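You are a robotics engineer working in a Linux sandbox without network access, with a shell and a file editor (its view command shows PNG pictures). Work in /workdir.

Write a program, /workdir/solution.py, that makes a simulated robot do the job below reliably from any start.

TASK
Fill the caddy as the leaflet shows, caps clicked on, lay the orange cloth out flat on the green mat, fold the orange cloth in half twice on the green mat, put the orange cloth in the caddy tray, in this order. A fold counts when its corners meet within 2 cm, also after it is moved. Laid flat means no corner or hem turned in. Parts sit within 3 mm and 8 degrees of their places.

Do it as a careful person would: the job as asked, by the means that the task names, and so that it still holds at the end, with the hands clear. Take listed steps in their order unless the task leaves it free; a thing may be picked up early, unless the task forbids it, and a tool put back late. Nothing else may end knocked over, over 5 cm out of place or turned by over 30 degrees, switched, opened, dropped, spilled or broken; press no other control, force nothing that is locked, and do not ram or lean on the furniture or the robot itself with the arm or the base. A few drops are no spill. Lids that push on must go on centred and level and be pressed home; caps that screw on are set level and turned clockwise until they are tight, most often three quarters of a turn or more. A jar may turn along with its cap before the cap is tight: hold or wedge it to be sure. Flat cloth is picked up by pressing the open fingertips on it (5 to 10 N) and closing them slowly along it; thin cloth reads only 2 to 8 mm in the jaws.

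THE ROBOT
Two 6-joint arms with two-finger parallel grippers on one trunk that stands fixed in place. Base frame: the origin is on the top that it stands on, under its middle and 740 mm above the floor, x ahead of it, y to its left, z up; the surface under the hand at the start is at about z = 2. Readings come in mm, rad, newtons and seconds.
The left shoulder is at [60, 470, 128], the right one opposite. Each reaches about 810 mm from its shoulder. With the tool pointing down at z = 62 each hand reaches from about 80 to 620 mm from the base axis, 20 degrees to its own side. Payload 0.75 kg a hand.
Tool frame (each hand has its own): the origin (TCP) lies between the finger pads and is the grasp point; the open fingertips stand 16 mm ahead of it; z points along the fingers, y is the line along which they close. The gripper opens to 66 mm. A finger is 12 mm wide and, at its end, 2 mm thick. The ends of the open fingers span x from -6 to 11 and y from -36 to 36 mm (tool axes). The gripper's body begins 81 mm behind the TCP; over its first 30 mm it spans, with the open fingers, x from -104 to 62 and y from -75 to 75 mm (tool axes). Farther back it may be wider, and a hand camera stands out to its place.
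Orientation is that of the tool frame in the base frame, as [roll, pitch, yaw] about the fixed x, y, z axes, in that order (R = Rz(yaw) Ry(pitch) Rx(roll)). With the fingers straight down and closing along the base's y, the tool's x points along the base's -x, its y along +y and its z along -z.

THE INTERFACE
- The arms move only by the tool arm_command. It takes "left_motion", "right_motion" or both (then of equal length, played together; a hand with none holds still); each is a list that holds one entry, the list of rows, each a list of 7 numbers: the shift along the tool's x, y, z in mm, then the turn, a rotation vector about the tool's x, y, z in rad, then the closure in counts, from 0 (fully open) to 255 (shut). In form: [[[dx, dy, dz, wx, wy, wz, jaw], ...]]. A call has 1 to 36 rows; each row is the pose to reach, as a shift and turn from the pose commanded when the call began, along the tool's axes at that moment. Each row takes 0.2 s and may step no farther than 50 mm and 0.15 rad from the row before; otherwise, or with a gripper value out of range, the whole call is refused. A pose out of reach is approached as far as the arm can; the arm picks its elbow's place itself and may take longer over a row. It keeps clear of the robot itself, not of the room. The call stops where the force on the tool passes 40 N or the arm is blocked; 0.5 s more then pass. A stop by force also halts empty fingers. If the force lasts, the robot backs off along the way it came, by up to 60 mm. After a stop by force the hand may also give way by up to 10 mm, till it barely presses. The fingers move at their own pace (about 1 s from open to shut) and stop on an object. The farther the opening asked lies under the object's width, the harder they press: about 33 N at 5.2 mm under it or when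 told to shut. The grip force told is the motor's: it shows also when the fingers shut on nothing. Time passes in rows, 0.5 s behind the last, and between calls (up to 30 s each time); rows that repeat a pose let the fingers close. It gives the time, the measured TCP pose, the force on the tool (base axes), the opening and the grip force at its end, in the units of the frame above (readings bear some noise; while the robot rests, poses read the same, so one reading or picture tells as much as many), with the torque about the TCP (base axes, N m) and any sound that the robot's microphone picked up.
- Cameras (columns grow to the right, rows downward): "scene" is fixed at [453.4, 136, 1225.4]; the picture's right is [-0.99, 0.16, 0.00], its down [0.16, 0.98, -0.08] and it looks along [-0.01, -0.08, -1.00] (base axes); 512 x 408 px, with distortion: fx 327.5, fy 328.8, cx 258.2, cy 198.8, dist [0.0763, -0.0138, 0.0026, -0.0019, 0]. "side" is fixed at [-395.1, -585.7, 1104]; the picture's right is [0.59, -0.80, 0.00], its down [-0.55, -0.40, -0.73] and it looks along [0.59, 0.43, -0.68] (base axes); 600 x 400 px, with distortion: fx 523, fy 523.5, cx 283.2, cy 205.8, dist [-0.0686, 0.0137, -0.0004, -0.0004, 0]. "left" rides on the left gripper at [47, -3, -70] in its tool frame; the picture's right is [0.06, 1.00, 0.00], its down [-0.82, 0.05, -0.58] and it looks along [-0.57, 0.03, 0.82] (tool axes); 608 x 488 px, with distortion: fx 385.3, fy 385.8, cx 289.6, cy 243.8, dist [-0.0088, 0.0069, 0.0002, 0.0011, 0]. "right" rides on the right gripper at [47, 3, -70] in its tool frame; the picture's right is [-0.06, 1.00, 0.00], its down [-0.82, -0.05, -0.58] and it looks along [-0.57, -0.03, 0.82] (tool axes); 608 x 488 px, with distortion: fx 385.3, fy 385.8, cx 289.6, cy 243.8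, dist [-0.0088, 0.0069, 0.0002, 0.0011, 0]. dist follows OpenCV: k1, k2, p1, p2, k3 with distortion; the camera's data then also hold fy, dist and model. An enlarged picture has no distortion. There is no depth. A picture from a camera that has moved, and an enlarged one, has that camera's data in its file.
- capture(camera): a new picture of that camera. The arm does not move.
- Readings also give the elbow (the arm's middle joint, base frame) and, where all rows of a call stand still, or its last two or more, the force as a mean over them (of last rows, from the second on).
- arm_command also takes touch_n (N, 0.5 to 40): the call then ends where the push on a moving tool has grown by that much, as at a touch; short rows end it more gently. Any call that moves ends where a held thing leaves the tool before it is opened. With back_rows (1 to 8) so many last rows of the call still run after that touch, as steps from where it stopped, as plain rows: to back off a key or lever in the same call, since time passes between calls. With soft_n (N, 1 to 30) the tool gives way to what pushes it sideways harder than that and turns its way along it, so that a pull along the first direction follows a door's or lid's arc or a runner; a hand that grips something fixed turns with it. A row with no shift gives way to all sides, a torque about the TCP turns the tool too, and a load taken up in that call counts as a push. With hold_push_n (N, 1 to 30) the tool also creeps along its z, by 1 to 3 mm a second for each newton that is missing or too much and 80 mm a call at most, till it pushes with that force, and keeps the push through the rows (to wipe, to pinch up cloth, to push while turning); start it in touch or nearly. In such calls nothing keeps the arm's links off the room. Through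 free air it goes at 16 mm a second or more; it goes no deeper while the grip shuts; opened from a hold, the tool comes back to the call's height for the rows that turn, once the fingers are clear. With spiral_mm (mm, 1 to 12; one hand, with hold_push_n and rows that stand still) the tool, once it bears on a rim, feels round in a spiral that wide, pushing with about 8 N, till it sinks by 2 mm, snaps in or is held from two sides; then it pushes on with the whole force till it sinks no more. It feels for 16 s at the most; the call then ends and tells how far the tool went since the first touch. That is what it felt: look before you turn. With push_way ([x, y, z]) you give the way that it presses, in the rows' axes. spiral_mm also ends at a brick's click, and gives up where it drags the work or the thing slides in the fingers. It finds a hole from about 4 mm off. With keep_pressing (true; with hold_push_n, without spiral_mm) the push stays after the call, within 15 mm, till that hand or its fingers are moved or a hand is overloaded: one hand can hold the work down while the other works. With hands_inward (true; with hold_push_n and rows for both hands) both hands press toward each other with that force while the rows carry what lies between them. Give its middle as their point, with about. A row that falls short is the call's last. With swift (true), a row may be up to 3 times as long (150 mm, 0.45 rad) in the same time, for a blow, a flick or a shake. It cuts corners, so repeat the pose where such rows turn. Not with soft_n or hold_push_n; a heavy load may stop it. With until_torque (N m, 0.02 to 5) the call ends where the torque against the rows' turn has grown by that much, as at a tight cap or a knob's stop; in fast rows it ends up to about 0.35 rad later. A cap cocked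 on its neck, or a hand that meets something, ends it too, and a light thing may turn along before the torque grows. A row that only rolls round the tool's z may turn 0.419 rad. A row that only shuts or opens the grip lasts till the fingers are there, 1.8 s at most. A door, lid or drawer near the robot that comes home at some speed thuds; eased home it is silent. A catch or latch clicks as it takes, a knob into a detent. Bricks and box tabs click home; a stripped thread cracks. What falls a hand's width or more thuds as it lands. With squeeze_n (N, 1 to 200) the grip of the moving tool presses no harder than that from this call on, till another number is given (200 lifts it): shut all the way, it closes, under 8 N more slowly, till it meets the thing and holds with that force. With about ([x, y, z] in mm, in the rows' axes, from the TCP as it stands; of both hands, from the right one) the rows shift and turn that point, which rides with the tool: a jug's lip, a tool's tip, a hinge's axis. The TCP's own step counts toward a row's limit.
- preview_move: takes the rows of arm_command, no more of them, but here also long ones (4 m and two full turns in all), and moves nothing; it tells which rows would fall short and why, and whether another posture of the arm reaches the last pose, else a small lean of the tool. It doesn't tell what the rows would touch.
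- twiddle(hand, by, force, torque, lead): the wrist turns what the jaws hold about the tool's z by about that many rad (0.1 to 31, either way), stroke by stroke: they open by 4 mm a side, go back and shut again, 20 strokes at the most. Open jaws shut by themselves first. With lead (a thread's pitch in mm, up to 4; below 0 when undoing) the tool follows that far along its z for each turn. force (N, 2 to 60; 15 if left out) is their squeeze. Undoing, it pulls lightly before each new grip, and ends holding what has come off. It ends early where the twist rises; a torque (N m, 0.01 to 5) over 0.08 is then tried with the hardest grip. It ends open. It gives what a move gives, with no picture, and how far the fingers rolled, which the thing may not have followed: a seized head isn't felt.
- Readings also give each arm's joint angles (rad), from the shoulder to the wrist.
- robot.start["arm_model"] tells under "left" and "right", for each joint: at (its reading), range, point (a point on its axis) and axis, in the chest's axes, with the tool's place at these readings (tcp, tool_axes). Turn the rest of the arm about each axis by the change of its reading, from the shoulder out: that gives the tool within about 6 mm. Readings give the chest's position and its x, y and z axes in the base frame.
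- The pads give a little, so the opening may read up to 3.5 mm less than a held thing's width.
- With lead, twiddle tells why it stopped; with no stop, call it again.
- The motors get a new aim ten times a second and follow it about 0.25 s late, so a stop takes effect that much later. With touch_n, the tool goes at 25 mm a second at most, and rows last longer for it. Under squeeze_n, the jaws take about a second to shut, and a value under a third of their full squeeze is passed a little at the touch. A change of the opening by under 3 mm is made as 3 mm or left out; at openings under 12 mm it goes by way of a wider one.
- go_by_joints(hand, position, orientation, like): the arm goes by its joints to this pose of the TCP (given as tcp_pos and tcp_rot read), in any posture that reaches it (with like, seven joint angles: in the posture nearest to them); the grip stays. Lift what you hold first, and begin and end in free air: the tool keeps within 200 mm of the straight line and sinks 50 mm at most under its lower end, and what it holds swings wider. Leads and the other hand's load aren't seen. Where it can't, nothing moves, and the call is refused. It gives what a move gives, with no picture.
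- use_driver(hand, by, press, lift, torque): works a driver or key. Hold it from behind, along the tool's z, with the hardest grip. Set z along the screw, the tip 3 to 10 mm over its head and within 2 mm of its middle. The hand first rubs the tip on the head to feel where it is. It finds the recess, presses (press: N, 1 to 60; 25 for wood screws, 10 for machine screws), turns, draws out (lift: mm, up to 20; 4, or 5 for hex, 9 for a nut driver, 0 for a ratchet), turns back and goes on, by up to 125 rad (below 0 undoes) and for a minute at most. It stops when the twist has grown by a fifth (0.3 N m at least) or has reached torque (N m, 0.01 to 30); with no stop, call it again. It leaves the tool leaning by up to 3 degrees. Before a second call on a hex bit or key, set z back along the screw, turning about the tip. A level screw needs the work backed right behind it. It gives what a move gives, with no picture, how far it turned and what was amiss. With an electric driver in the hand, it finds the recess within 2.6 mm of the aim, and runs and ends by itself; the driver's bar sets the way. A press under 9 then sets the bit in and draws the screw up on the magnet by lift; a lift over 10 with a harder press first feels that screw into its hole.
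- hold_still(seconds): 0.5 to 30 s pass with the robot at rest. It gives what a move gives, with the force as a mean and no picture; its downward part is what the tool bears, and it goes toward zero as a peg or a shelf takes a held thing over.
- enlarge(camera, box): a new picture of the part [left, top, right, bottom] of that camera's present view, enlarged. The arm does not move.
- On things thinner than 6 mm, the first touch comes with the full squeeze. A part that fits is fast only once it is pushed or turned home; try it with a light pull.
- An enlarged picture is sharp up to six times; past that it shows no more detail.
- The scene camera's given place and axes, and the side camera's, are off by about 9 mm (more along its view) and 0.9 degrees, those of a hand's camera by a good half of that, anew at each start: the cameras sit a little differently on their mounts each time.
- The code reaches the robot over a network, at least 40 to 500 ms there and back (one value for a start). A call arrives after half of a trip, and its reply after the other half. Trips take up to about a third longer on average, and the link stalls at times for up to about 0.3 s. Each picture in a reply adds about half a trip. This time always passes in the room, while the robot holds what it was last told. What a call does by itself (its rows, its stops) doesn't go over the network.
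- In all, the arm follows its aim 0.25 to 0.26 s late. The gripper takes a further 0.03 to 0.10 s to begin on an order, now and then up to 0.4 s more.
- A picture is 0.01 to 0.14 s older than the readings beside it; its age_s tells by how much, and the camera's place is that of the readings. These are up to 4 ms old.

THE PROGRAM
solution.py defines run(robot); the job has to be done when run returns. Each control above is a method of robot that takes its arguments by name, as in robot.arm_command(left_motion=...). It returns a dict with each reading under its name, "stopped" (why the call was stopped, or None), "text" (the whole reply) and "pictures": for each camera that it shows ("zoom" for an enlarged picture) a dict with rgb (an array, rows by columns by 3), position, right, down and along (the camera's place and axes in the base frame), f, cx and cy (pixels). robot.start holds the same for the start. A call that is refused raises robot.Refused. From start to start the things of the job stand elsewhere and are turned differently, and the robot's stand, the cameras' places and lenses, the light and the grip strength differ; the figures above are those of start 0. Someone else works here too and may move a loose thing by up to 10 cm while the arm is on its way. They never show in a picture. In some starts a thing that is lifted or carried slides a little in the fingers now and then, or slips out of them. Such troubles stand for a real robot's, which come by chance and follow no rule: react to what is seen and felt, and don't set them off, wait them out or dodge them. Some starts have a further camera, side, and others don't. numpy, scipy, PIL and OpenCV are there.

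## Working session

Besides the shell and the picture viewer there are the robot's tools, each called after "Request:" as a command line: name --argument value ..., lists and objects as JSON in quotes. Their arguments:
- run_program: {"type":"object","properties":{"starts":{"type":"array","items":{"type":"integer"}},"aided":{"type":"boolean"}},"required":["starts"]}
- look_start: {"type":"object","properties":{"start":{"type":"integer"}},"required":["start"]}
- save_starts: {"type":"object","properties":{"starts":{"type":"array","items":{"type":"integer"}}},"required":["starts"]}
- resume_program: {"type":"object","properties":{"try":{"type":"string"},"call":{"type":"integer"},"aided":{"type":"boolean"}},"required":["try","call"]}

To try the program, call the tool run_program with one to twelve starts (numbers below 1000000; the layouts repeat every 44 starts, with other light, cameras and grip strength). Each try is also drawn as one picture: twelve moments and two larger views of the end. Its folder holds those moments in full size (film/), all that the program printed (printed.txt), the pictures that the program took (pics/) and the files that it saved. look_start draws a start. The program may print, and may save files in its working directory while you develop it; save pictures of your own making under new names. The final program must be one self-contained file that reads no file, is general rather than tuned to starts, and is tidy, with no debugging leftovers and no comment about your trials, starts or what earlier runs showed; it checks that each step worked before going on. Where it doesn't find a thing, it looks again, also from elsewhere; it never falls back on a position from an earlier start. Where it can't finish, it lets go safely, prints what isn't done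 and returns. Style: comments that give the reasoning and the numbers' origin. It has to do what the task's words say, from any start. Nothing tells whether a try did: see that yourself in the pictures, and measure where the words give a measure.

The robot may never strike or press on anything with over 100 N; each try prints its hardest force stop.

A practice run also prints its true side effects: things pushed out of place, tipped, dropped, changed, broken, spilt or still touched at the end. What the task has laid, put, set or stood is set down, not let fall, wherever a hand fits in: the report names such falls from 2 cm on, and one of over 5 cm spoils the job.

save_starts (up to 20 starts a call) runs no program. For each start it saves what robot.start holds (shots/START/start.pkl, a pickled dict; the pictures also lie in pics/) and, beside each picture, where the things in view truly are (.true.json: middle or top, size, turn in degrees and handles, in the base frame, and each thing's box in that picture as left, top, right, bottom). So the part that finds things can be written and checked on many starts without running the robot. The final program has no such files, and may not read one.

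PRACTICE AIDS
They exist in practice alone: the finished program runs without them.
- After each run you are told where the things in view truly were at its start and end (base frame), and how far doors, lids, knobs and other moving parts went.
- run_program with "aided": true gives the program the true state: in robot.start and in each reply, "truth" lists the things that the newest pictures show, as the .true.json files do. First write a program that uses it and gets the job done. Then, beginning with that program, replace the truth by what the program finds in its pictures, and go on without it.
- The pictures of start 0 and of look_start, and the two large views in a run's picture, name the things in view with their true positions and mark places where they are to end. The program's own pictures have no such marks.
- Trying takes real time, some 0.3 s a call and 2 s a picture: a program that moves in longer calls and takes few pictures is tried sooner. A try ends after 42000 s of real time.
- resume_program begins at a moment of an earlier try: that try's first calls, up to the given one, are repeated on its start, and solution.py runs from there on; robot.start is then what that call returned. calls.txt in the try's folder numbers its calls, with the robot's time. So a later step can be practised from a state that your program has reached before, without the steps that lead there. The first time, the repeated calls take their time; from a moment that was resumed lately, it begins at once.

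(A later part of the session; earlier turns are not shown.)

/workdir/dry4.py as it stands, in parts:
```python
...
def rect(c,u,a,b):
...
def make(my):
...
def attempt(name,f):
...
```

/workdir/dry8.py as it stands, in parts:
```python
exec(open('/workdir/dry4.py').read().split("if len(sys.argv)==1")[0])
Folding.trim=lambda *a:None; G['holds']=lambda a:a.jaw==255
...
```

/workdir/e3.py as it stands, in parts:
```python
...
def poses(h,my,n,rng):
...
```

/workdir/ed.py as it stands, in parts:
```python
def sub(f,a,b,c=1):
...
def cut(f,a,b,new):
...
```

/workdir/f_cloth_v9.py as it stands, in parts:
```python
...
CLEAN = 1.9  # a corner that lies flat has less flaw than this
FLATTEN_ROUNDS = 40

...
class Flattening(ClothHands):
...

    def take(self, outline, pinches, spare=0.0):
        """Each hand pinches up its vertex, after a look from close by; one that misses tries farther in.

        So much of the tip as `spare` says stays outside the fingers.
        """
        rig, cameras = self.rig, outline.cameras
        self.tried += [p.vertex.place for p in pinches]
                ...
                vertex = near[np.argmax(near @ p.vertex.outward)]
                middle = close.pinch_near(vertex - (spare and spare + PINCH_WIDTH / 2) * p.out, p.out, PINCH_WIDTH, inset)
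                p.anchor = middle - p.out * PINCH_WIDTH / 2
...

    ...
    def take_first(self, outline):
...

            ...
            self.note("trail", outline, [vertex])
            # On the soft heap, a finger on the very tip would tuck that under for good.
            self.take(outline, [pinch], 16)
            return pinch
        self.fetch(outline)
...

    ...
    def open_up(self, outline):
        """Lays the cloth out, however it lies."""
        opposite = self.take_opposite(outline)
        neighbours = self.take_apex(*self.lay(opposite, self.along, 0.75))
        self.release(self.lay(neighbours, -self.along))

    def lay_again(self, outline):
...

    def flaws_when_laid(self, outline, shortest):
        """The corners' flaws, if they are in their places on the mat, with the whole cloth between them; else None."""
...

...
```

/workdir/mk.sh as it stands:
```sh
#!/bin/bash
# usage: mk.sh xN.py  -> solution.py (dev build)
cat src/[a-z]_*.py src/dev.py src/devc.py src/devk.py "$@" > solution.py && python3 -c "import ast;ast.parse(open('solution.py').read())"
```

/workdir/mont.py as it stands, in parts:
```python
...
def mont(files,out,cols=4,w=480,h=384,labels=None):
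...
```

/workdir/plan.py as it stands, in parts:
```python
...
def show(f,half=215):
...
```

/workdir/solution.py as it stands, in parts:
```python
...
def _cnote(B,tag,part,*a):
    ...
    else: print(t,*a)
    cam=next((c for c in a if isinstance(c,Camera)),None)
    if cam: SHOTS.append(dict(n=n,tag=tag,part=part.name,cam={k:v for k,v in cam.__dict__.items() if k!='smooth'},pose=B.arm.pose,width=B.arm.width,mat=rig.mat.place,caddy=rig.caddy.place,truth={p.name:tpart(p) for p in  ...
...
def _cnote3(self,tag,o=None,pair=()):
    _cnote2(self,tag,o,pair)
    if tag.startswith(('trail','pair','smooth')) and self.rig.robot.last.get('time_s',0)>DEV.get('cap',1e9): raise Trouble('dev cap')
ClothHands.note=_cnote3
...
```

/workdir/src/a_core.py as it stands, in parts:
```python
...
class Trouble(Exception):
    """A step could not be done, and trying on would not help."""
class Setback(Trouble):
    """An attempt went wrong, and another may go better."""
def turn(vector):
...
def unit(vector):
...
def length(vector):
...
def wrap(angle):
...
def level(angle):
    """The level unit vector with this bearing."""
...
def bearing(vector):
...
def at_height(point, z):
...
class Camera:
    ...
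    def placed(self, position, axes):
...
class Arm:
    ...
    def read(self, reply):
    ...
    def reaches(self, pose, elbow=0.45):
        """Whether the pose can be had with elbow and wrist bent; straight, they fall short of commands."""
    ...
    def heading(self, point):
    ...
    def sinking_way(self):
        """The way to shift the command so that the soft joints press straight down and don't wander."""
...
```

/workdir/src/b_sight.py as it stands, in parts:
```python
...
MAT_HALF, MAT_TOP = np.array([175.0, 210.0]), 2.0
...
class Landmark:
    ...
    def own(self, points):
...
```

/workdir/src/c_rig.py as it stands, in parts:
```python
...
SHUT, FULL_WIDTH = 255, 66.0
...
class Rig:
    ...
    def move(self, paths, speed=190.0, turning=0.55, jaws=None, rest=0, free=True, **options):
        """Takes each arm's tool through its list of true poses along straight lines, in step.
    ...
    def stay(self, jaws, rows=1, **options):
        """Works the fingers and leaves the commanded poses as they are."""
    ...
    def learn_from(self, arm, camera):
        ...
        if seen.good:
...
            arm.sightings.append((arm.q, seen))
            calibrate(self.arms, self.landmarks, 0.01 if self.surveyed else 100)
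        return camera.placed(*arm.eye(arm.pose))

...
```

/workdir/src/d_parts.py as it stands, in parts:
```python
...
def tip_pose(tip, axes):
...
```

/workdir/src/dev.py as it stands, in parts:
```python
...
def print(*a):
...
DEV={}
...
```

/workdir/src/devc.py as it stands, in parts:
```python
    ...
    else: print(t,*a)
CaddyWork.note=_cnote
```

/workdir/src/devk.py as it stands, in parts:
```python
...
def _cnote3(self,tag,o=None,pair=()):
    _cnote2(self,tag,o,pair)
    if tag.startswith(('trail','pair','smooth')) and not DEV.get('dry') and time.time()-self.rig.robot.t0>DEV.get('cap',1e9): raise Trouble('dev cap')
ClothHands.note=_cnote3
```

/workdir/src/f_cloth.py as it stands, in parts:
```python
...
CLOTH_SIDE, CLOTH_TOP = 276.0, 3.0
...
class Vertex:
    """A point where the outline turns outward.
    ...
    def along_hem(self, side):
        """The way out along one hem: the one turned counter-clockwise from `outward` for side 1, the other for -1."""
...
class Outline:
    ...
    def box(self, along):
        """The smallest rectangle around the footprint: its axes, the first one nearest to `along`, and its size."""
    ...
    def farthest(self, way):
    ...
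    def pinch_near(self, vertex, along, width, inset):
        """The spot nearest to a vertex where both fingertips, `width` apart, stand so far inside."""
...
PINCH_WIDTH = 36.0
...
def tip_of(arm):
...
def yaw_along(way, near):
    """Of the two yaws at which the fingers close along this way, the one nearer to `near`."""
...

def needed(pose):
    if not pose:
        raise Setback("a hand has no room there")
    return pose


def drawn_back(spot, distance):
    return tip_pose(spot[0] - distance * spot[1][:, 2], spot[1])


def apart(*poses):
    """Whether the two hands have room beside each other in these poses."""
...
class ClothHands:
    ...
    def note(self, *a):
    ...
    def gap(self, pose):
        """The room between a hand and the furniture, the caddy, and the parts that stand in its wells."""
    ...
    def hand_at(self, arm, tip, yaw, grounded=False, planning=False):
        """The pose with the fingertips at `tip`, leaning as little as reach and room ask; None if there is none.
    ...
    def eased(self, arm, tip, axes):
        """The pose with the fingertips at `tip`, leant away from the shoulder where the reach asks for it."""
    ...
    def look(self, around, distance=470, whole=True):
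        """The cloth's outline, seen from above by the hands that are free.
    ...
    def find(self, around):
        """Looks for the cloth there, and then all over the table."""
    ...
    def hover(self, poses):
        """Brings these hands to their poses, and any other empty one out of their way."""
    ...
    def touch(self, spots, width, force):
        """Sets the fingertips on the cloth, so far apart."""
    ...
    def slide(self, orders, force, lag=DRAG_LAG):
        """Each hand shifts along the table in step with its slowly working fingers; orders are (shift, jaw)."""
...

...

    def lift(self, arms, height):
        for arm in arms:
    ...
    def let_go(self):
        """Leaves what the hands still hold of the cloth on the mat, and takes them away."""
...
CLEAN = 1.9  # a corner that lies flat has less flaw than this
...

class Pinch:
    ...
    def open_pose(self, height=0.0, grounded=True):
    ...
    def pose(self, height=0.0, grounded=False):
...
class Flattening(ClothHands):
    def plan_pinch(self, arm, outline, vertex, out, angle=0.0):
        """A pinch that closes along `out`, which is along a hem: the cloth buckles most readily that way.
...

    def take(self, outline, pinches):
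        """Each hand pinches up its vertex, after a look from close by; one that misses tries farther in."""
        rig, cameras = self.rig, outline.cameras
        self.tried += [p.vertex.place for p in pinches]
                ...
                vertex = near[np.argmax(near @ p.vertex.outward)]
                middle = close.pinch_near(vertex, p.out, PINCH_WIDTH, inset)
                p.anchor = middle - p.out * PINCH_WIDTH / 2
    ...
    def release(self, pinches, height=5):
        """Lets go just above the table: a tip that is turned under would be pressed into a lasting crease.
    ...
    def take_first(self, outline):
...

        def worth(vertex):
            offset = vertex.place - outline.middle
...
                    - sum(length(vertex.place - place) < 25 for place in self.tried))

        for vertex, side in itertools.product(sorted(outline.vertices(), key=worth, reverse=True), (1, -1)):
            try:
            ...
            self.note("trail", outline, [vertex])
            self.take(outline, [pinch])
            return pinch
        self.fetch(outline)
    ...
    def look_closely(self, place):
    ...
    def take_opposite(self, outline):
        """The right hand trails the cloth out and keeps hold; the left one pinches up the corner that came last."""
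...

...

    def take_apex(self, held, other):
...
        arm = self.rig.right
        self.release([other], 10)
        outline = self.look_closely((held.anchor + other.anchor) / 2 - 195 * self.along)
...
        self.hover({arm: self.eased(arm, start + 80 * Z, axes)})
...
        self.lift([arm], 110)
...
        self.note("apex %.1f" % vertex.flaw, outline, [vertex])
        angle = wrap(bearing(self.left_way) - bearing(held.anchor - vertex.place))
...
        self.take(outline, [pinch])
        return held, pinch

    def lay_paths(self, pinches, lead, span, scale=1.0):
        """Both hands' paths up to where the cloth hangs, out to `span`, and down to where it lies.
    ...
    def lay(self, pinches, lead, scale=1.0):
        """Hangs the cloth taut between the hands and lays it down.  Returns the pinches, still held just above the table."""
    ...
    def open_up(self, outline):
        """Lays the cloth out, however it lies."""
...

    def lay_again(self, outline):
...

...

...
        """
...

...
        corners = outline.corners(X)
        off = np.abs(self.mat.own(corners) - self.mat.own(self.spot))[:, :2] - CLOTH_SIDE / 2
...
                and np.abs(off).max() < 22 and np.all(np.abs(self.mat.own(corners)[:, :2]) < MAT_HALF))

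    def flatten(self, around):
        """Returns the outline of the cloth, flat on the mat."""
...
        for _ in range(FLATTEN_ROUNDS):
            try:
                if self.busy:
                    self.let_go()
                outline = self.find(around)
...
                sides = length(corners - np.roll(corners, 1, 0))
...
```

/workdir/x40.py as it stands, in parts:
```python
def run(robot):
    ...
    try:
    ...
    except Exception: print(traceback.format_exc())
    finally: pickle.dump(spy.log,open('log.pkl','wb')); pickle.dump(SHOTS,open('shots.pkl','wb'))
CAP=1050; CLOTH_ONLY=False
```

```bash
cd /workdir && cp src/f_cloth.py f_cloth_v9.py && cat > /tmp/e1.py <<'E'
import sys; sys.path.insert(0,'/workdir')
from ed import *
sub('c_rig.py','''            arm.sightings.append((arm.q, seen))
''','''            seen.camera = arm.lens.placed(seen.camera.position, seen.camera.axes)  # the picture itself isn't kept
            arm.sightings.append((arm.q, seen))
''')
f='f_cloth.py'
sub(f,'''    def take(self, outline, pinches, spare=0.0):
        """Each hand pinches up its vertex, after a look from close by; one that misses tries farther in.

        So much of the tip as `spare` says stays outside the fingers.
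        """
''','''    def take(self, outline, pinches):
        """Each hand pinches up its vertex, after a look from close by; one that misses tries farther in."""
''')
sub(f,'close.pinch_near(vertex - (spare and spare + PINCH_WIDTH / 2) * p.out, p.out, PINCH_WIDTH, inset)','close.pinch_near(vertex, p.out, PINCH_WIDTH, inset)')
sub(f,'''            # On the soft heap, a finger on the very tip would tuck that under for good.
            self.take(outline, [pinch], 16)
''','''            self.take(outline, [pinch])
''')
cut(f,'''        """The right hand pinches up the vertex that is most like''','''        for vertex, side in itertools.product(sorted(''','''        """The right hand pinches up the vertex that is most like a free corner, and sticks out the most."""
        # On a tight heap few vertices look like corners, so there it counts more which is handy.
        looks, handy = (1, 1) if outline.area < 0.235 * CLOTH_SIDE ** 2 else (1.5, 0.2)

        def worth(vertex):
            offset = vertex.place - outline.middle
            return (looks * vertex.belief + (length(offset) - handy * offset[1]) / 200
                    - sum(length(vertex.place - place) < 25 for place in self.tried))

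''')
sub(f,'''    def lift(self, arms, height):''','''    def wiping(self, arm, start, shift):
        """The tool's axes for a wipe, with the fingertips one behind the other."""
        yaw = yaw_along(shift, arm.heading(start))
        return min((needed(self.hand_at(arm, tip, yaw, True))[1] for tip in (start, start + shift)), key=lambda axes: -axes[2, 2])

    def lift(self, arms, height):''')
sub(f,'''def needed(pose):
    if not pose:
        raise Setback("a hand has no room there")
    return pose


''','')
sub(f,'''def drawn_back(spot''','''def needed(pose):
    if not pose:
        raise Setback("a hand has no room there")
    return pose


def drawn_back(spot''')
cut(f,'''    def take_apex(self''','''    def lay_paths(self''','''    def make_room(self, poses):
        """The left hand, with the corner that it holds, leans and rises out of the way of the right one in these poses."""
        left = self.rig.left
        away = np.cross(Z, unit(at_height(tip_of(left) - poses[0][0], 0)))
        options = (tip_pose(tip_of(left) + rise * Z, turn(away * lean) @ left.pose[1])
                   for rise in (0, 20, 40, 60) for lean in (0, 0.25, 0.4, 0.55))
        self.rig.move({left: [needed(next((option for option in options if left.reaches(option) and self.gap(option) > 3
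                                           and all(apart(option, pose) for pose in poses)), None))]}, free=False)

    def take_apex(self, held, other):
        """The right hand lets its end of the triangle go, and pinches up the top layer's corner at the apex."""
        arm = self.rig.right
        self.release([other], 10)
        outline = self.look_closely((held.anchor + other.anchor) / 2 - 195 * self.along)
        apex = outline.farthest(-self.along)
        self.note("wipe", outline, [Vertex(outline.rim, apex)])
        # No picture tells which of two corners lies on top.  But a wipe takes only the top layer
        # along, so that one is swung out beyond the other, about the corner that is held.
        shift = 50 * np.cross(Z, unit(at_height(held.anchor - apex, 0)))
        start = outline.pinch_near(apex + 60 * self.along, unit(shift), 14, 25) + 3 * Z
        axes = self.wiping(arm, start, shift)
        self.make_room([tip_pose(tip, axes) for tip in (start, start + shift, start + 80 * Z)])
        self.hover({arm: self.eased(arm, start + 80 * Z, axes)})
        self.touch({arm: (start, axes)}, 14, 4)
        self.slide({arm: (shift, arm.jaw)}, 4)
        self.lift([arm], 110)
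        outline = self.look_closely(apex + shift / 2)
        vertex = Vertex(outline.rim, outline.farthest(0.35 * self.left_way - self.along))
        self.note("apex %.1f" % vertex.flaw, outline, [vertex])
        angle = wrap(bearing(self.left_way) - bearing(held.anchor - vertex.place))
        pinch = needed(self.plan_pinch(arm, outline, vertex, vertex.along_hem(-1), angle))
        self.make_room([pinch.pose(0, True), pinch.open_pose(110, False)])
        self.take(outline, [pinch])
        return held, pinch

''')
sub(f,'''        opposite = self.take_opposite(outline)
        neighbours = self.take_apex(*self.lay(opposite, self.along, 0.75))
        self.release(self.lay(neighbours, -self.along))
''','''        held = self.lay(self.take_opposite(outline), self.along, 0.75)
        # Hands that got less far apart hold no opposite corners, and what they have laid has no apex.
        if length(held[0].anchor - held[1].anchor) > CLOTH_SIDE + 14:
            held = self.lay(self.take_apex(*held), -self.along)
        self.release(held)
''')
s=open('src/'+f).read(); s=s[:s.index('    def flaws_when_laid(')]+'''    def rub_out(self, outline, index, reach):
        """One hand pins the cloth down, and the other rubs outward over a corner whose very tip is turned in.

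        Such a tip is jammed in its crease, and stays so when the cloth is only hung up or drawn along.
        """
        arm, other = self.rig.arms[::1 if index in (0, 3) else -1]
        out = outline.box(X)[0] @ unit([(1, 1, 0), (1, -1, 0), (-1, -1, 0), (-1, 1, 0)][index])
        ahead = outline.rim @ out
        start = outline.rim[ahead > ahead.max() - 8].mean(0) - 15 * out
        pin = start - 220 * out
        spots = {arm: (start, self.wiping(arm, start, reach * out)), other: (pin, self.wiping(other, pin, out))}
        self.hover({hand: self.eased(hand, tip + 80 * Z, axes) for hand, (tip, axes) in spots.items()})
        self.touch({other: spots[other]}, 0, 8)
        self.rig.stay({other: SHUT}, rows=6, keep_pressing=True, hold_push_n=22, push_way=(other.sinking_way() @ other.aim[1]).tolist())
        self.touch({arm: spots[arm]}, 0, 5)
        self.note("rubbing %s" % tip_of(arm).round())
        self.slide({arm: (reach * out, SHUT)}, 5)
        self.note("rubbed %s" % tip_of(arm).round())
        for hand in spots:
            self.lift([hand], 110)

    def in_place(self, outline, shortest):
        """Whether the corners are in their places on the mat, with the whole cloth between them."""
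        corners = outline.corners(X)
        off = np.abs(self.mat.own(corners) - self.mat.own(self.spot))[:, :2] - CLOTH_SIDE / 2
        return (outline.area > 0.96 * CLOTH_SIDE ** 2 and length(corners - np.roll(corners, 1, 0)).min() > shortest
                and np.abs(off).max() < 22 and np.all(np.abs(self.mat.own(corners)[:, :2]) < MAT_HALF))

    def flatten(self, around):
        """Returns the outline of the cloth, flat on the mat."""
        strokes = rubs = lays = sign = 0
        drawn = set()  # the blunt corners that the last stroke, at the other end, should have unrolled
        for _ in range(FLATTEN_ROUNDS):
            try:
                if self.busy:
                    self.let_go()
                outline = self.find(around)
                around, share, corners = outline.middle, outline.area / CLOTH_SIDE ** 2, outline.corners(X)
                sides = length(corners - np.roll(corners, 1, 0))
                blunt = {k for k, corner in enumerate(corners) if Vertex(outline.rim, corner).flaw > CLEAN}
                self.note("square %.3f sides %s flaws %s off %s" % (share, sides.round(), np.round([Vertex(outline.rim, c).flaw for c in corners], 1), (around - self.spot)[:2].round()))
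                # A low wrinkle that three strokes have left in a hem is put up with.
                if not blunt and self.in_place(outline, CLOTH_SIDE - (9 if strokes < 3 else 16)):
                    return outline
                if rubs >= RUBS and len(blunt) == 1 and self.in_place(outline, CLOTH_SIDE - 22):
                    print("The tip of one corner of the cloth stays turned in.")
                    return outline
                stuck, drawn, self.busy = drawn & blunt, set(), True
                if stuck and share > 0.94 and rubs < RUBS:
                    strokes, rubs = 0, rubs + 1
                    self.note("rub %d" % min(stuck), outline)
                    self.rub_out(outline, min(stuck), 34 + 8 * ((rubs - 1) % 3))
                elif share > 0.82 and sides[1::2].mean() > 243 and length(around - self.spot) < 75 and strokes < 4:
                    # The ends take turns, and the first is the one that has farther to go.  A hem
                    # that is turned under at the other end takes twice its width to unroll.
                    sign = -sign if strokes else np.sign((self.spot - around) @ self.along)
                    strokes, drawn = strokes + 1, blunt & ({2, 3} if sign > 0 else {0, 1})
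                    self.note("smooth", outline)
                    self.stroke(outline, sign, np.clip(2 * (CLOTH_SIDE - 4 - sides[::2].mean()), 36 if drawn else 8, 52))
                else:
                    strokes, lays, around = 0, lays + 1, self.spot
                    if lays > 2 or not self.lay_again(outline):
                        lays = 0
                        self.open_up(outline)
                self.busy = False
            except Setback as setback:
                self.note("setback %s" % setback)
                self.busy = True
        raise Trouble("the cloth could not be laid flat")
'''
s=s.replace('FLATTEN_ROUNDS = 40','FLATTEN_ROUNDS, RUBS = 40, 6')
open('src/'+f,'w').write(s)
s=open('src/devc.py').read(); s=s[:s.index('    cam=next((c for c in a')]+'CaddyWork.note=_cnote\n'; open('src/devc.py','w').write(s)
sub('devk.py',"if tag.startswith(('trail','pair','smooth')) and self.rig.robot.last.get('time_s',0)>DEV.get('cap',1e9)","if tag.startswith(('trail','pair','smooth')) and not DEV.get('dry') and time.time()-self.rig.robot.t0>DEV.get('cap',1e9)")
E
python3 /tmp/e1.py; cat ed.py; cat dry7.py dry8.py | head -80; sed -n '/def sides\|sides = length/p' src/f_cloth.py
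```

```text
def sub(f,a,b,c=1):
    f='/workdir/src/'+f; s=open(f).read(); assert a in s,(f,a); open(f,'w').write(s.replace(a,b,c))
def cut(f,a,b,new):
    f='/workdir/src/'+f; s=open(f).read(); i=s.index(a); j=s.index(b,i) if b else len(s); open(f,'w').write(s[:i]+new+s[j:])
"""replay planning on saved outlines: dry7.py again|apex run:start:call ..."""
import sys; A=sys.argv[1:]; sys.argv=sys.argv[:1]
exec(open('/workdir/dry4.py').read().split('if len(sys.argv)==1:')[0])
G['holds']=lambda a:a.jaw==255
def note2(s,tag,o=None,pair=()):
    S['tag']=tag[:12]
    if pair: print('   ',tag,' '.join('c%d:%.0f/%.1f'%(np.argmin(length(S['C']-v.place)),length(S['C']-v.place).min(),v.flaw) for v in pair))
    if tag=='shut': print('    shut',[(a.name[0],tip_of(a)[:2].round().tolist(),'lean %.2f'%np.arccos(-a.pose[1][2,2]),'q5 %.1f'%a.q[5]) for a in s.rig.arms if a.jaw==255])
ClothHands.note=note2
_n=G['needed']
def nd(p):
    if not p and os.environ.get('V'): f=traceback.extract_stack()[-2]; print('     no:',f.name,f.line[:70])
    return _n(p)
G['needed']=nd
for a in A[1:]:
    r,s,c=a.split(':'); d=pickle.load(open(f'/workdir/runs/{r}_start{s}/o{int(c):03d}.pkl','rb')); cams=[]
    for k in d['cams']:
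        m=Camera.__new__(Camera); m.fingers=np.zeros((488,608),bool); m.__dict__.update(k); cams.append(m)
    o=Outline(cams,d['around']); rig,w=make(round(d['mat'][1]/50+.8)*50-40); S['poly']=o.rim[::4]; S['C']=d['C']; print(a); t=time.time()
    if A[0]=='again': attempt('again',lambda:print('  ->',w.lay_again(o),'%.1fs'%(time.time()-t)))
    else:
        st=pickle.load(open(f'/workdir/runs/{r}_start{s}/s{int(c):03d}.pkl','rb')); rig.left.q=rig.left.goal=st['arms'][0]['q']; rig.left.errors=st['arms'][0]['errors']; rig.left.target=None; rig.left.jaw=255
        h=types.SimpleNamespace(anchor=at_height(tip_of(rig.left),3)); w.release=lambda p:None; w.look_closely=lambda p:o
        attempt('apex',lambda:w.take_apex(h,h))
exec(open('/workdir/dry4.py').read().split("if len(sys.argv)==1")[0])
Folding.trim=lambda *a:None; G['holds']=lambda a:a.jaw==255
for my in (-40,-90,-140):
  for dx,a in ((12,.12),(-15,-.12)):
    rig,w=make(my); print(my,dx,a)
    S['poly']=rect(w.middle+(69+dx/3)*X,level(a/3),140,140); o=w.look(w.middle); axes=o.box(X)[0]
    attempt('iron',lambda:w.smooth_top(rig.right, o.corners(X)[1] + axes @ [0, 7, 0], unit(axes @ [1, -0.4, 0]))); o=w.look(w.middle)
    attempt('carry',lambda:w.carry(o))
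    S['poly']=rect(rig.caddy.world(TRAY_MIDDLE)-10*Y,level(.2+a),146,138); S['C']=S['poly'][:120:30]; o=w.look(rig.caddy.world(TRAY_MIDDLE)); w.check_in_tray=lambda:None
    attempt('tray',lambda:w.dev_tray(o))
    o=w.look(rig.caddy.world(TRAY_MIDDLE)); attempt('fetch',lambda:w.take_first(o)); print([tip_of(a).round() for a in rig.arms],[a.jaw for a in rig.arms]); attempt('letgo',w.let_go)
    def sides(rim, index):
                sides = length(corners - np.roll(corners, 1, 0))
```

```bash
cd /workdir && python3 - <<'E'
import sys; sys.path.insert(0,'/workdir')
from ed import *
sub('f_cloth.py','''        return min((needed(self.hand_at(arm, tip, yaw, True))[1] for tip in (start, start + shift)), key=lambda axes: -axes[2, 2])''','''        return max((needed(self.hand_at(arm, tip, yaw, True))[1] for tip in (start, start + shift)), key=lambda axes: axes[2, 2])''')
E
sed -i 's/w.release=lambda p:None/w.release=lambda *p:None/' dry7.py
cat > dry9.py <<'E'
exec(open('/workdir/dry4.py').read().split("if len(sys.argv)==1")[0])
Folding.trim=lambda *a:None; G['holds']=lambda a:a.jaw==255 and False
for my in (-40,-90,-140):
  for k in range(4):
   for dx in (-36,0,36):
    rig,w=make(my); print(my,k,dx,end=' ')
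    S['poly']=rect(w.spot+dx*X,level(0.03),272,272); o=w.look(w.spot)
    attempt('rub',lambda:w.rub_out(o,k,42))
E
cat dry4.py | head -50; python3 dry9.py 2>&1 | cut -c1-170 | head -50
```

```text
"""kinematic dry run of the cloth work on synthetic pictures: python3 dry4.py [rims]"""
import sys,os,types,builtins,pickle,time,traceback
src=open('/workdir/solution.py').read(); G={}; exec(src,G); globals().update(G); print=builtins.print; G['print']=print
os.makedirs('/tmp/dry',exist_ok=True); os.chdir('/tmp/dry'); S={}
def play(self,plans,jaws=None,free=True,**o):
    for arm,plan in plans.items():
        Q=np.array([arm.q]+list(plan)); st=np.abs(np.diff(Q,axis=0)).max(); arm.q=arm.goal=Q[-1]; g=[S['w'].gap(arm.truly(q)) for q in Q[1:]]
        if Q[1:,2].min()<.5 or np.abs(Q[1:,4]).min()<.2 or st>.35 or (min(g)<6 and S['tag'] not in('pinched','in')):
            print('  WARN',S['tag'],arm.name,(arm.truly(Q[1+np.argmin(g)])[0]).round(),'elbow %.2f pitch %.2f step %.2f gap %.0f'%(Q[1:,2].min(),np.abs(Q[1:,4]).min(),st,min(g)))
    from scipy.spatial import cKDTree
    n=len(next(iter(plans.values()))); d=999
    for k in range(n):
        P=[a.truly(plans[a][k] if a in plans else a.q) for a in self.arms]
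        if length(P[0][0]-P[1][0])<400:
            P=[p[0]+HAND@p[1].T for p in P]; d=min(d,cKDTree(P[0]).query(P[1])[0].min())
    if d<15: print('  HANDS',S['tag'],round(d))
    return dict(stopped=None,text='')
def picture(s,a):
    c=a.lens.placed(*a.eye(a.pose)); im=np.zeros((488,608,3),np.uint8); im[:]=(70,150,90); cv2.fillPoly(im,[c.project(S['poly'][c.depth(S['poly'])>30]).astype(np.int32)],(220,130,40)); c.rgb=im; c.fingers=np.zeros((488,608),bool); return c
def send(s,rows,**k):
    for a,r in rows.items():
        if 'push_way' in k and abs((a.aim[1]@k['push_way'])[2])<.5: continue
    return dict(stopped=None,text='')
Arm.width=property(lambda s:2.,lambda s,v:None); Rig.play=play; Rig.send=send; Rig.fix_aim=lambda s,a:None; Rig.settle=lambda *a,**k:None; Rig.picture=picture; Rig.look=picture
def note(s,tag,o=None,pair=()):
    S['tag']=tag[:12]
    if pair: S['pair']=tag+' '+' '.join('c%d:%.0f/%.2f'%(np.argmin(length(S['C']-v.place)),length(S['C']-v.place).min(),v.belief) for v in pair)
ClothHands.note=note; ClothHands.shot=lambda s,t,*a:note(s,t)
def rect(c,u,a,b):
    v=np.cross(Z,u); K=[c+u*a/2*i+v*b/2*j for i,j in((1,1),(1,-1),(-1,-1),(-1,1),(1,1))]; return np.vstack([np.linspace(K[k],K[k+1],30) for k in range(4)])
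def make(my):
    rig=Rig(types.SimpleNamespace(start=pickle.load(open('/workdir/shots/0/start.pkl','rb')),Refused=KeyError)); rig.caddy=Caddy((337,my+320,0)); rig.mat=Mat((374,my,0),rig.caddy)
    S['tag']='home'; w=S['w']=Folding(rig); rig.go_home(rig.arms); return rig,w
def attempt(name,f):
    S['tag']=name
    try: f()
    except Trouble as e: print("  TROUBLE",name,S["tag"],e,[f.lineno for f in traceback.extract_tb(e.__traceback__)],traceback.extract_tb(e.__traceback__)[-2].line[:90])
if len(sys.argv)==1:
  for my in (-40,-90,-140):
    rig,w=make(my)
    for dx,a in ((0,0),(18,.12),(-18,-.12)):
        print(my,dx,a); S['poly']=rect(w.spot+dx*X,level(a),276,276); S['C']=S['poly'][:120:30]; o=w.look(w.spot)
        for sg in (1,-1): attempt('stroke%d'%sg,lambda:w.stroke(o,sg,36))
        attempt('fold1',lambda:w.fold_first(o)); attempt('letgo',w.let_go)
        attempt('lay',lambda:w.lay(o,w.plan_lay(o,w.vertices(o)))); attempt('trail',lambda:w.trail(o,w.vertices(o))); w.tried=[]; w.released=[]; w.led=None
else:
  for f,rim,V,area,C,tag in pickle.load(open('/workdir/cache_o.pkl','rb')):
    rig,w=make(round(pickle.load(open('/workdir/'+f,'rb'))['mat'][1]/50+.8)*50-40); S['poly']=rim; S['C']=C; S['pair']='trail'; o=w.look(rim.mean(0)); t=time.time(); vs=w.vertices(o)
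    pp=area>22000 and w.plan_lay(o,vs); print(f[5:-4].replace('_start',':'),area//1000,S['pair'],'%.1fs'%(time.time()-t) if time.time()-t>2 else '')
    attempt('go',lambda:w.lay(o,pp) if pp else w.trail(o,vs))
-40 0 -36 Traceback (most recent call last):
  File "/workdir/dry9.py", line 8, in <module>
    attempt('rub',lambda:w.rub_out(o,k,42))
    ~~~~~~~^^^^^^^^^^^^^^^^^^^^^^^^^^^^^^^^
  File "<string>", line 36, in attempt
  File "/workdir/dry9.py", line 8, in <lambda>
    attempt('rub',lambda:w.rub_out(o,k,42))
                         ^^^^^^^^^
AttributeError: 'Folding' object has no attribute 'rub_out'
```

```bash
cd /workdir && L=$(for r in 055 056; do for d in runs/${r}_start*; do grep -h '|apex' $d/out.txt | sed -E "s/K #([0-9]+).*/$r:${d##*start}:\1/"; done; done | head -40); timeout 550 python3 dry7.py apex $L 2>&1 | grep -v '^    shut' | tr '\n' ' ' | sed -E 's/ (05[56]:)/\n\1/g; s/  +/ /g' | cut -c1-190 | head -45
```

```text
/workdir/dry7.py:8: RuntimeWarning: invalid value encountered in arccos if tag=='shut': print(' shut',[(a.name[0],tip_of(a)[:2].round().tolist(),'lean %.2f'%np.arccos(-a.pose[1][2,2]),'q5 %.
055:1:70 apex 0.6 c0:11/0.6
055:10:154 apex 0.8 c2:10/0.8
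055:10:191 apex 1.8 c3:8/1.8
055:14:69 apex 8.5 c2:39/8.5
055:14:111 apex 3.2 c1:10/3.2 HANDS apex 3.2 6 HANDS apex 3.2 6
055:14:166 apex 1.7 c3:13/1.7
055:14:223 apex 2.6 c3:15/2.6 HANDS apex 2.6 10 HANDS apex 2.6 9
055:2:114 apex 5.1 c0:21/5.1
055:2:208 apex 0.8 c3:3/0.8
055:2:264 apex 1.3 c3:8/1.3
055:22:70 apex 0.4 c0:7/0.4
055:22:127 apex 0.8 c0:10/0.8
055:23:108 apex 1.6 c3:8/1.6
055:26:141 apex 0.8 c2:4/0.8
055:3:69 apex 0.8 c0:3/0.8
055:33:69 apex 1.8 c0:15/1.8
055:35:70 apex 1.2 c0:12/1.2
055:38:67 apex 0.4 c0:5/0.4
055:38:107 apex 6.5 c1:14/6.5
055:38:229 apex 3.9 c3:26/3.9 WARN apex 3.9 left [426. 9. 56.] elbow 0.86 pitch 1.24 step 0.11 gap 4
055:38:268 apex 4.9 c1:18/4.9
055:9:77 apex 1.2 c0:7/1.2
056:25:371 apex 3.6 c0:5/3.6
056:27:349 apex 8.2 c0:22/8.2
056:28:331 apex 1.5 c0:14/1.5
056:30:328 apex 9.2 c2:98/9.2
056:30:381 apex 0.9 c1:3/0.9
056:30:447 apex 1.7 c2:4/1.7
056:30:584 apex 0.9 c2:6/0.9
056:31:526 apex 0.8 c3:18/0.8 TROUBLE apex apex 0.8 a hand has no room there [36, 24, 2198, 13, 2051] return _n(p)
056:32:373 apex 1.5 c2:5/1.5 TROUBLE apex apex 1.5 a hand has no room there [36, 24, 2198, 13, 2051] return _n(p)
056:32:412 apex 0.8 c0:15/0.8
056:36:476 apex 0.3 c2:3/0.3
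056:36:594 apex 3.9 c1:4/3.9 TROUBLE apex apex 3.9 a hand has no room there [36, 24, 2198, 13, 2051] return _n(p)
056:36:633 apex 2.8 c1:3/2.8
056:36:688 apex 1.0 c1:2/1.0
056:37:353 apex 5.6 c0:79/5.6 TROUBLE apex apex 5.6 a hand has no room there [36, 24, 2198, 13, 2051] return _n(p)
056:39:452 apex 1.0 c0:12/1.0
056:40:518 apex 4.6 c0:67/4.6 TROUBLE apex apex 4.6 a hand has no room there [36, 24, 2198, 13, 2051] return _n(p)
056:40:595 apex 6.9 c3:35/6.9 TROUBLE apex apex 6.9 a hand has no room there [36, 24, 2198, 13, 2051] return _n(p) 
```

```bash
cd /workdir && sed -i "s/; pickle.dump(SHOTS,open('shots.pkl','wb'))//; s/^CAP=.*/CAP=5400; CLOTH_ONLY=True/" x40.py && ./mk.sh x40.py && python3 dry9.py 2>&1 | tr '\n' ' ' | sed -E 's/ (-[0-9]+ [0-3] -?[0-9]+ )/\n\1/g; s/  +/ /g' | grep -E 'WARN|TROUBLE|HANDS|Error' | cut -c1-170 | head -30; L=$(for r in 055 056; do for d in runs/${r}_start*; do grep -h '|apex' $d/out.txt | sed -E "s/K #([0-9]+).*/$r:${d##*start}:\1/"; done; done | head -40); timeout 450 python3 dry7.py apex $L 2>&1 | grep -v '^    shut' | tr '\n' ' ' | sed -E 's/ (05[56]:)/\n\1/g; s/  +/ /g' | grep -E 'WARN|TROUBLE|HANDS|Error' | cut -c1-190 | head -25
```

```text
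-40 1 36 TROUBLE rub rub a hand has no room there [36, 8, 2355, 1989, 1989, 1855] 
-90 0 -36 TROUBLE rub rub a hand has no room there [36, 8, 2355, 1989, 1989, 1855] 
-90 1 36 TROUBLE rub rub a hand has no room there [36, 8, 2355, 1989, 1989, 1855] 
-140 0 -36 TROUBLE rub rub a hand has no room there [36, 8, 2355, 1989, 1989, 1855] 
-140 0 0 TROUBLE rub rub a hand has no room there [36, 8, 2355, 1989, 1989, 1855] 
-140 0 36 WARN rub left [508. 45. 23.] elbow 0.80 pitch 1.15 step 0.02 gap 0
-140 1 36 TROUBLE rub rub a hand has no room there [36, 8, 2355, 1989, 1989, 1855] 
-140 3 0 -140 3 36 TROUBLE rub rub a hand has no room there [36, 8, 2355, 1989, 1989, 1855] 
055:10:154 wipe c2:10/0.8 WARN wipe left [419. 48. 36.] elbow 1.00 pitch 1.12 step 0.13 gap 5 apex 8.4 c2:67/8.4 WARN apex 8.4 left [419. 48. 36.] elbow 1.25 pitch 1.12 step 0.00 gap 5 HANDS
055:10:191 wipe c3:8/1.8 WARN wipe left [443. 62. 53.] elbow 0.94 pitch 1.28 step 0.12 gap 3 apex 1.8 c3:12/1.8 WARN apex 1.8 left [443. 62. 53.] elbow 1.10 pitch 1.28 step 0.00 gap 3
055:14:69 wipe c2:39/8.5 apex 1.3 c3:2/1.3 TROUBLE apex apex 1.3 a hand has no room there [36, 24, 2219, 2194, 13, 1855] return _n(p)
055:26:141 wipe c2:4/0.8 WARN wipe left [420. 50. 34.] elbow 0.99 pitch 1.24 step 0.12 gap 5 apex 0.8 c2:5/0.8 WARN apex 0.8 left [420. 50. 34.] elbow 1.14 pitch 1.24 step 0.00 gap 5
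055:38:67 wipe c0:5/0.4 TROUBLE apex wipe a hand has no room there [36, 24, 2209, 2194, 13, 1855] return _n(p)
055:38:229 wipe c3:26/3.9 apex 5.8 c1:38/5.8 HANDS apex 5.8 8
055:38:268 wipe c1:18/4.9 TROUBLE apex wipe a hand has no room there [36, 24, 2209, 2194, 13, 1855] return _n(p)
056:30:328 wipe c2:98/9.2 TROUBLE apex wipe a hand has no room there [36, 24, 2209, 2194, 13, 1855] return _n(p)
056:31:526 wipe c3:26/7.2 TROUBLE apex wipe a hand has no room there [36, 24, 2209, 2194, 13, 1855] return _n(p)
056:32:373 wipe c2:5/1.5 TROUBLE apex wipe a hand has no room there [36, 24, 2209, 2194, 13, 1855] return _n(p)
056:36:594 wipe c1:4/3.9 TROUBLE apex wipe a hand has no room there [36, 24, 2209, 2194, 13, 1855] return _n(p)
056:37:353 wipe c0:79/5.6 TROUBLE apex wipe a hand has no room there [36, 24, 2209, 2194, 13, 1855] return _n(p)
056:40:518 wipe c0:67/4.6 TROUBLE apex wipe a hand has no room there [36, 24, 2209, 2194, 13, 1855] return _n(p)
056:40:595 wipe c3:35/6.9 TROUBLE apex wipe a hand has no room there [36, 24, 2209, 2194, 13, 1855] return _n(p) 
```

```bash
cd /workdir && cat > pl3.py <<'E'
# pl3.py run:start:call ... : plan views -> v/a.png
from plan import *
ims=[];lab=[]
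for a in sys.argv[1:]:
    r,s,c=a.split(':'); ims.append(show(f'runs/{r}_start{s}/o{int(c):03d}.pkl',int(os.environ.get('HALF',200)))); lab.append(a)
w=int(os.environ.get('W',300)); mont(ims,'v/a.png',int(os.environ.get('COLS',5)),w,w,lab)
E
python3 pl3.py 055:38:67 056:32:373 056:31:526 056:36:594 055:14:111 055:1:70 056:36:476 055:10:154 055:26:141 055:22:70; for a in "055 38" "056 32" "056 31"; do python3 kl.py $a 'taut|laid|apex' | head -5 | cut -c1-170; done
```

```text
38 
  #60 taut 332 from 263 asked 341 F15 [1.9, 1.9] [[68,-127,224],[176,-320,281],[218,-165,181],[182,17,300]] 0.46317.0
  #61 laid [1.9, 1.9] [[274,-127,5],[435,-309,4],[324,-163,3],[437,12,23]] 0.4638.0
  #67 apex 0.4 c0:6/0.99 [1.9, 66.0] [[269,-92,5],[516,-170,3],[341,-148,3],[444,19,24]] 0.4534.0
  #100 taut 351 from 308 asked 354 F10 [1.9, 2.1] [[156,-353,292],[180,-151,154],[146,21,303],[121,-161,193]] 0.24318.0
32 
  #366 taut 314 from 218 asked 325 F23 [1.4, 2.0] [[105,-150,244],[154,-290,282],[169,-130,182],[157,71,309]] 0.25323.0
  #367 laid [1.4, 2.0] [[337,-158,5],[419,-277,6],[323,-96,5],[417,66,31]] 0.2650.0
  #373 apex 1.5 c2:5/0.53 [1.4, 65.5] [[331,-148,11],[404,-272,1],[321,-90,6],[416,72,33]] 0.3343.0
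  #405 taut 320 from 266 asked 328 F21 [2.0, 2.0] [[85,-127,182],[138,-316,288],[225,-151,178],[146,61,289]] 0.45319.0
31 
  #519 taut 232 from 202 asked 246 F30 [1.8, 2.6] [[144,-220,179],[176,-203,293],[185,36,236],[129,39,146]] 0.21321.0
  #520 laid [1.8, 2.4] [[296,-208,3],[425,-193,15],[338,34,3],[247,36,11]] 0.543.0
  #526 apex 0.8 c3:18/0.93 [1.8, 65.9] [[298,-207,3],[419,-201,3],[340,38,3],[249,36,16]] 0.5332.0
```

View /workdir/v/a.png

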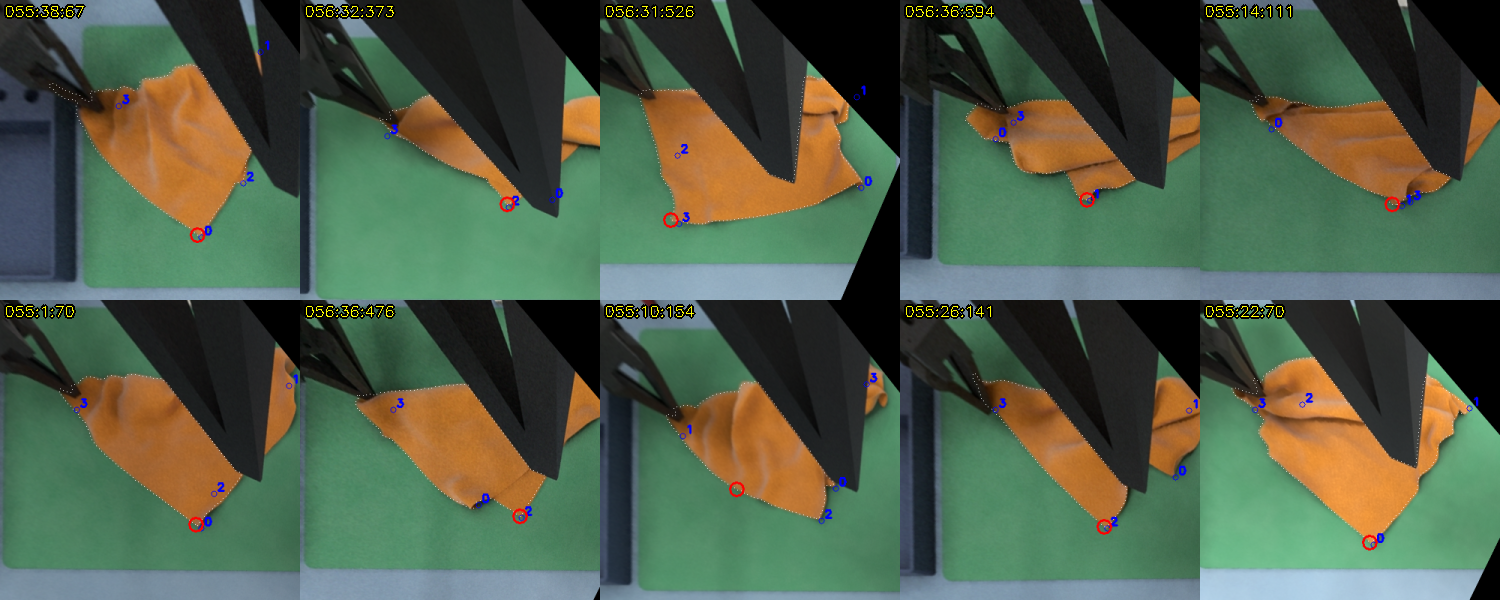

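```bash
cd /workdir && cat > /tmp/e2.py <<'E'
import sys; sys.path.insert(0,'/workdir')
from ed import *
f='f_cloth.py'
cut(f,'    def wiping(self','    def lift(self','''    def wipings(self, arm, start, shift):
        """The tool's axes with which a wipe has room; first those with the fingertips one behind the other."""
        ahead = yaw_along(shift, arm.heading(start))
        for spin in sorted(np.arange(-2.8, 2.81, 0.4), key=abs):
            poses = [self.hand_at(arm, start + step, ahead + spin, True) for step in (0 * Z, shift, 70 * Z)]
            if all(poses):
                axes = max((pose[1] for pose in poses[:2]), key=lambda axes: axes[2, 2])
                if all(self.gap(tip_pose(start + share * shift, axes)) > 3 for share in (0, 0.5, 1)):
                    yield axes

''')
cut(f,'    def make_room(self','    def take_apex(self','''    def room_for(self, poses):
        """A pose in which the left hand, with the corner that it holds, is out of the way of the right one in these."""
        left = self.rig.left
        away = np.cross(Z, unit(at_height(tip_of(left) - poses[0][0], 0)))
        options = (tip_pose(tip_of(left) + rise * Z, turn(away * lean) @ left.pose[1])
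                   for rise in (0, 20, 40, 60) for lean in (0, 0.25, 0.4, 0.55))
        return next((option for option in options if left.reaches(option) and self.gap(option) > 3
                     and all(apart(option, pose) for pose in poses)), None)

    def swing_top_layer(self, apex, pivot):
        """No picture tells which of two corners lies on top.  But a wipe takes only the top layer
        along, so the right hand swings that out beyond the other.  False if it has no room to."""
        arm = self.rig.right
        start, shift = apex + 55 * self.along + 3 * Z, 50 * np.cross(Z, unit(at_height(pivot - apex, 0)))
        for axes in itertools.islice(self.wipings(arm, start, shift), 9):
            room = self.room_for([tip_pose(start + step, axes) for step in (0 * Z, shift, 80 * Z)])
            if room:
                self.rig.move({self.rig.left: [room]}, free=False)
                self.hover({arm: self.eased(arm, start + 80 * Z, axes)})
                self.touch({arm: (start, axes)}, 14, 4)
                self.slide({arm: (shift, arm.jaw)}, 4)
                self.lift([arm], 110)
                return True
        return False

''')
cut(f,'''        # No picture tells which of two corners lies on top.  But a wipe takes only the top layer
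        # along, so that one''','''        vertex = Vertex(outline.rim, outline.farthest(0.35''','''        if self.swing_top_layer(apex, held.anchor):
            outline = self.look_closely(apex + 20 * self.left_way)
''')
sub(f,'''        self.make_room([pinch.pose(0, True), pinch.open_pose(110, False)])
''','''        self.rig.move({held.arm: [needed(self.room_for([pinch.pose(0, True), pinch.open_pose(110, False)]))]}, free=False)
''')
sub(f,'''        spots = {arm: (start, self.wiping(arm, start, reach * out)), other: (pin, self.wiping(other, pin, out))}
''','''        spots = needed(next(({arm: (start, first), other: (pin, second)}
                             for first, second in itertools.product(self.wipings(arm, start, reach * out), self.wipings(other, pin, out))
                             if apart(tip_pose(start, first), tip_pose(pin, second))), None))
''')
E
python3 /tmp/e2.py && ./mk.sh x40.py && python3 dry9.py 2>&1 | tr '\n' ' ' | sed -E 's/ (-[0-9]+ [0-3] -?[0-9]+ )/\n\1/g; s/  +/ /g' | grep -E 'WARN|TROUBLE|HANDS|Error' | cut -c1-170 | head -30; L=$(for r in 055 056; do for d in runs/${r}_start*; do grep -h '|apex' $d/out.txt | sed -E "s/K #([0-9]+).*/$r:${d##*start}:\1/"; done; done | head -40); timeout 450 python3 dry7.py apex $L 2>&1 | grep -v '^    shut' | tr '\n' ' ' | sed -E 's/ (05[56]:)/\n\1/g; s/  +/ /g' | grep -E 'TROUBLE|HANDS|Error' | cut -c1-250 | head -25
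```

```text
-40 1 36 TROUBLE rub rub a hand has no room there [36, 8, 2367, 1855] 
-90 1 0 -90 1 36 TROUBLE rub rub a hand has no room there [36, 8, 2367, 1855] 
-140 0 -36 TROUBLE rub rub a hand has no room there [36, 8, 2367, 1855] 
-140 0 0 -140 0 36 WARN rub left [508. 44. 23.] elbow 0.62 pitch 1.31 step 0.03 gap 4
-140 1 36 TROUBLE rub rub a hand has no room there [36, 8, 2367, 1855] 
055:1:70 wipe c0:11/0.6 apex 0.6 c0:11/0.6 Traceback (most recent call last): File "/workdir/dry7.py", line 24, in <module> attempt('apex',lambda:w.take_apex(h,h)) ~~~~~~~^^^^^^^^^^^^^^^^^^^^^^^^^^^^^^^^ File "<string>", line 36, in attempt File "/wo
```

```bash
cd /workdir && sed -i 's/h=types.SimpleNamespace(anchor=/h=types.SimpleNamespace(arm=rig.left,anchor=/' dry7.py; L=$(for r in 055 056; do for d in runs/${r}_start*; do grep -h '|apex' $d/out.txt | sed -E "s/K #([0-9]+).*/$r:${d##*start}:\1/"; done; done | head -40); time (timeout 550 python3 dry7.py apex $L 2>&1 | grep -v '^    shut' | tr '\n' ' ' | sed -E 's/ (05[56]:)/\n\1/g; s/  +/ /g' | grep -E 'TROUBLE|HANDS|Error' | sed -E 's/WARN [^W]* gap [0-9-]+//g' | cut -c1-200 | head -25)
```

```text
055:10:154 wipe c2:10/0.8 apex 8.4 c2:67/8.4 HANDS apex 8.4 5 HANDS apex 8.4 3
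055:14:223 wipe c3:15/2.6 apex 8.7 c1:39/8.7 HANDS apex 8.7 11 HANDS apex 8.7 11
055:38:229 wipe c3:26/3.9 apex 5.8 c1:38/5.8 HANDS apex 5.8 10
056:30:328 wipe c2:98/9.2 apex 7.1 c3:25/7.1 TROUBLE apex apex 7.1 a hand has no room there [36, 24, 2231, 13, 1855] return _n(p)
056:31:526 wipe c3:26/7.2 HANDS wipe 10 HANDS wipe 13 HANDS wipe 9 apex 0.8 c3:16/0.8
056:36:594 wipe c1:4/3.9 apex 3.7 c1:9/3.7 TROUBLE apex apex 3.7 a hand has no room there [36, 24, 2231, 13, 1855] return _n(p)
056:37:353 wipe c0:79/5.6 HANDS wipe 14 HANDS wipe 14 apex 7.5 c3:28/7.5 TROUBLE apex apex 7.5 a hand has no room there [36, 24, 2231, 13, 1855] return _n(p)
056:40:518 wipe c0:67/4.6 apex 7.1 c3:70/7.1 TROUBLE apex apex 7.1 a hand has no room there [36, 24, 2231, 13, 1855] return _n(p)
056:40:595 wipe c3:35/6.9 apex 6.4 c3:26/6.4 TROUBLE apex apex 6.4 a hand has no room there [36, 24, 2231, 13, 1855] return _n(p) 
real	0m13.420s
user	0m13.117s
sys	0m0.533s
```

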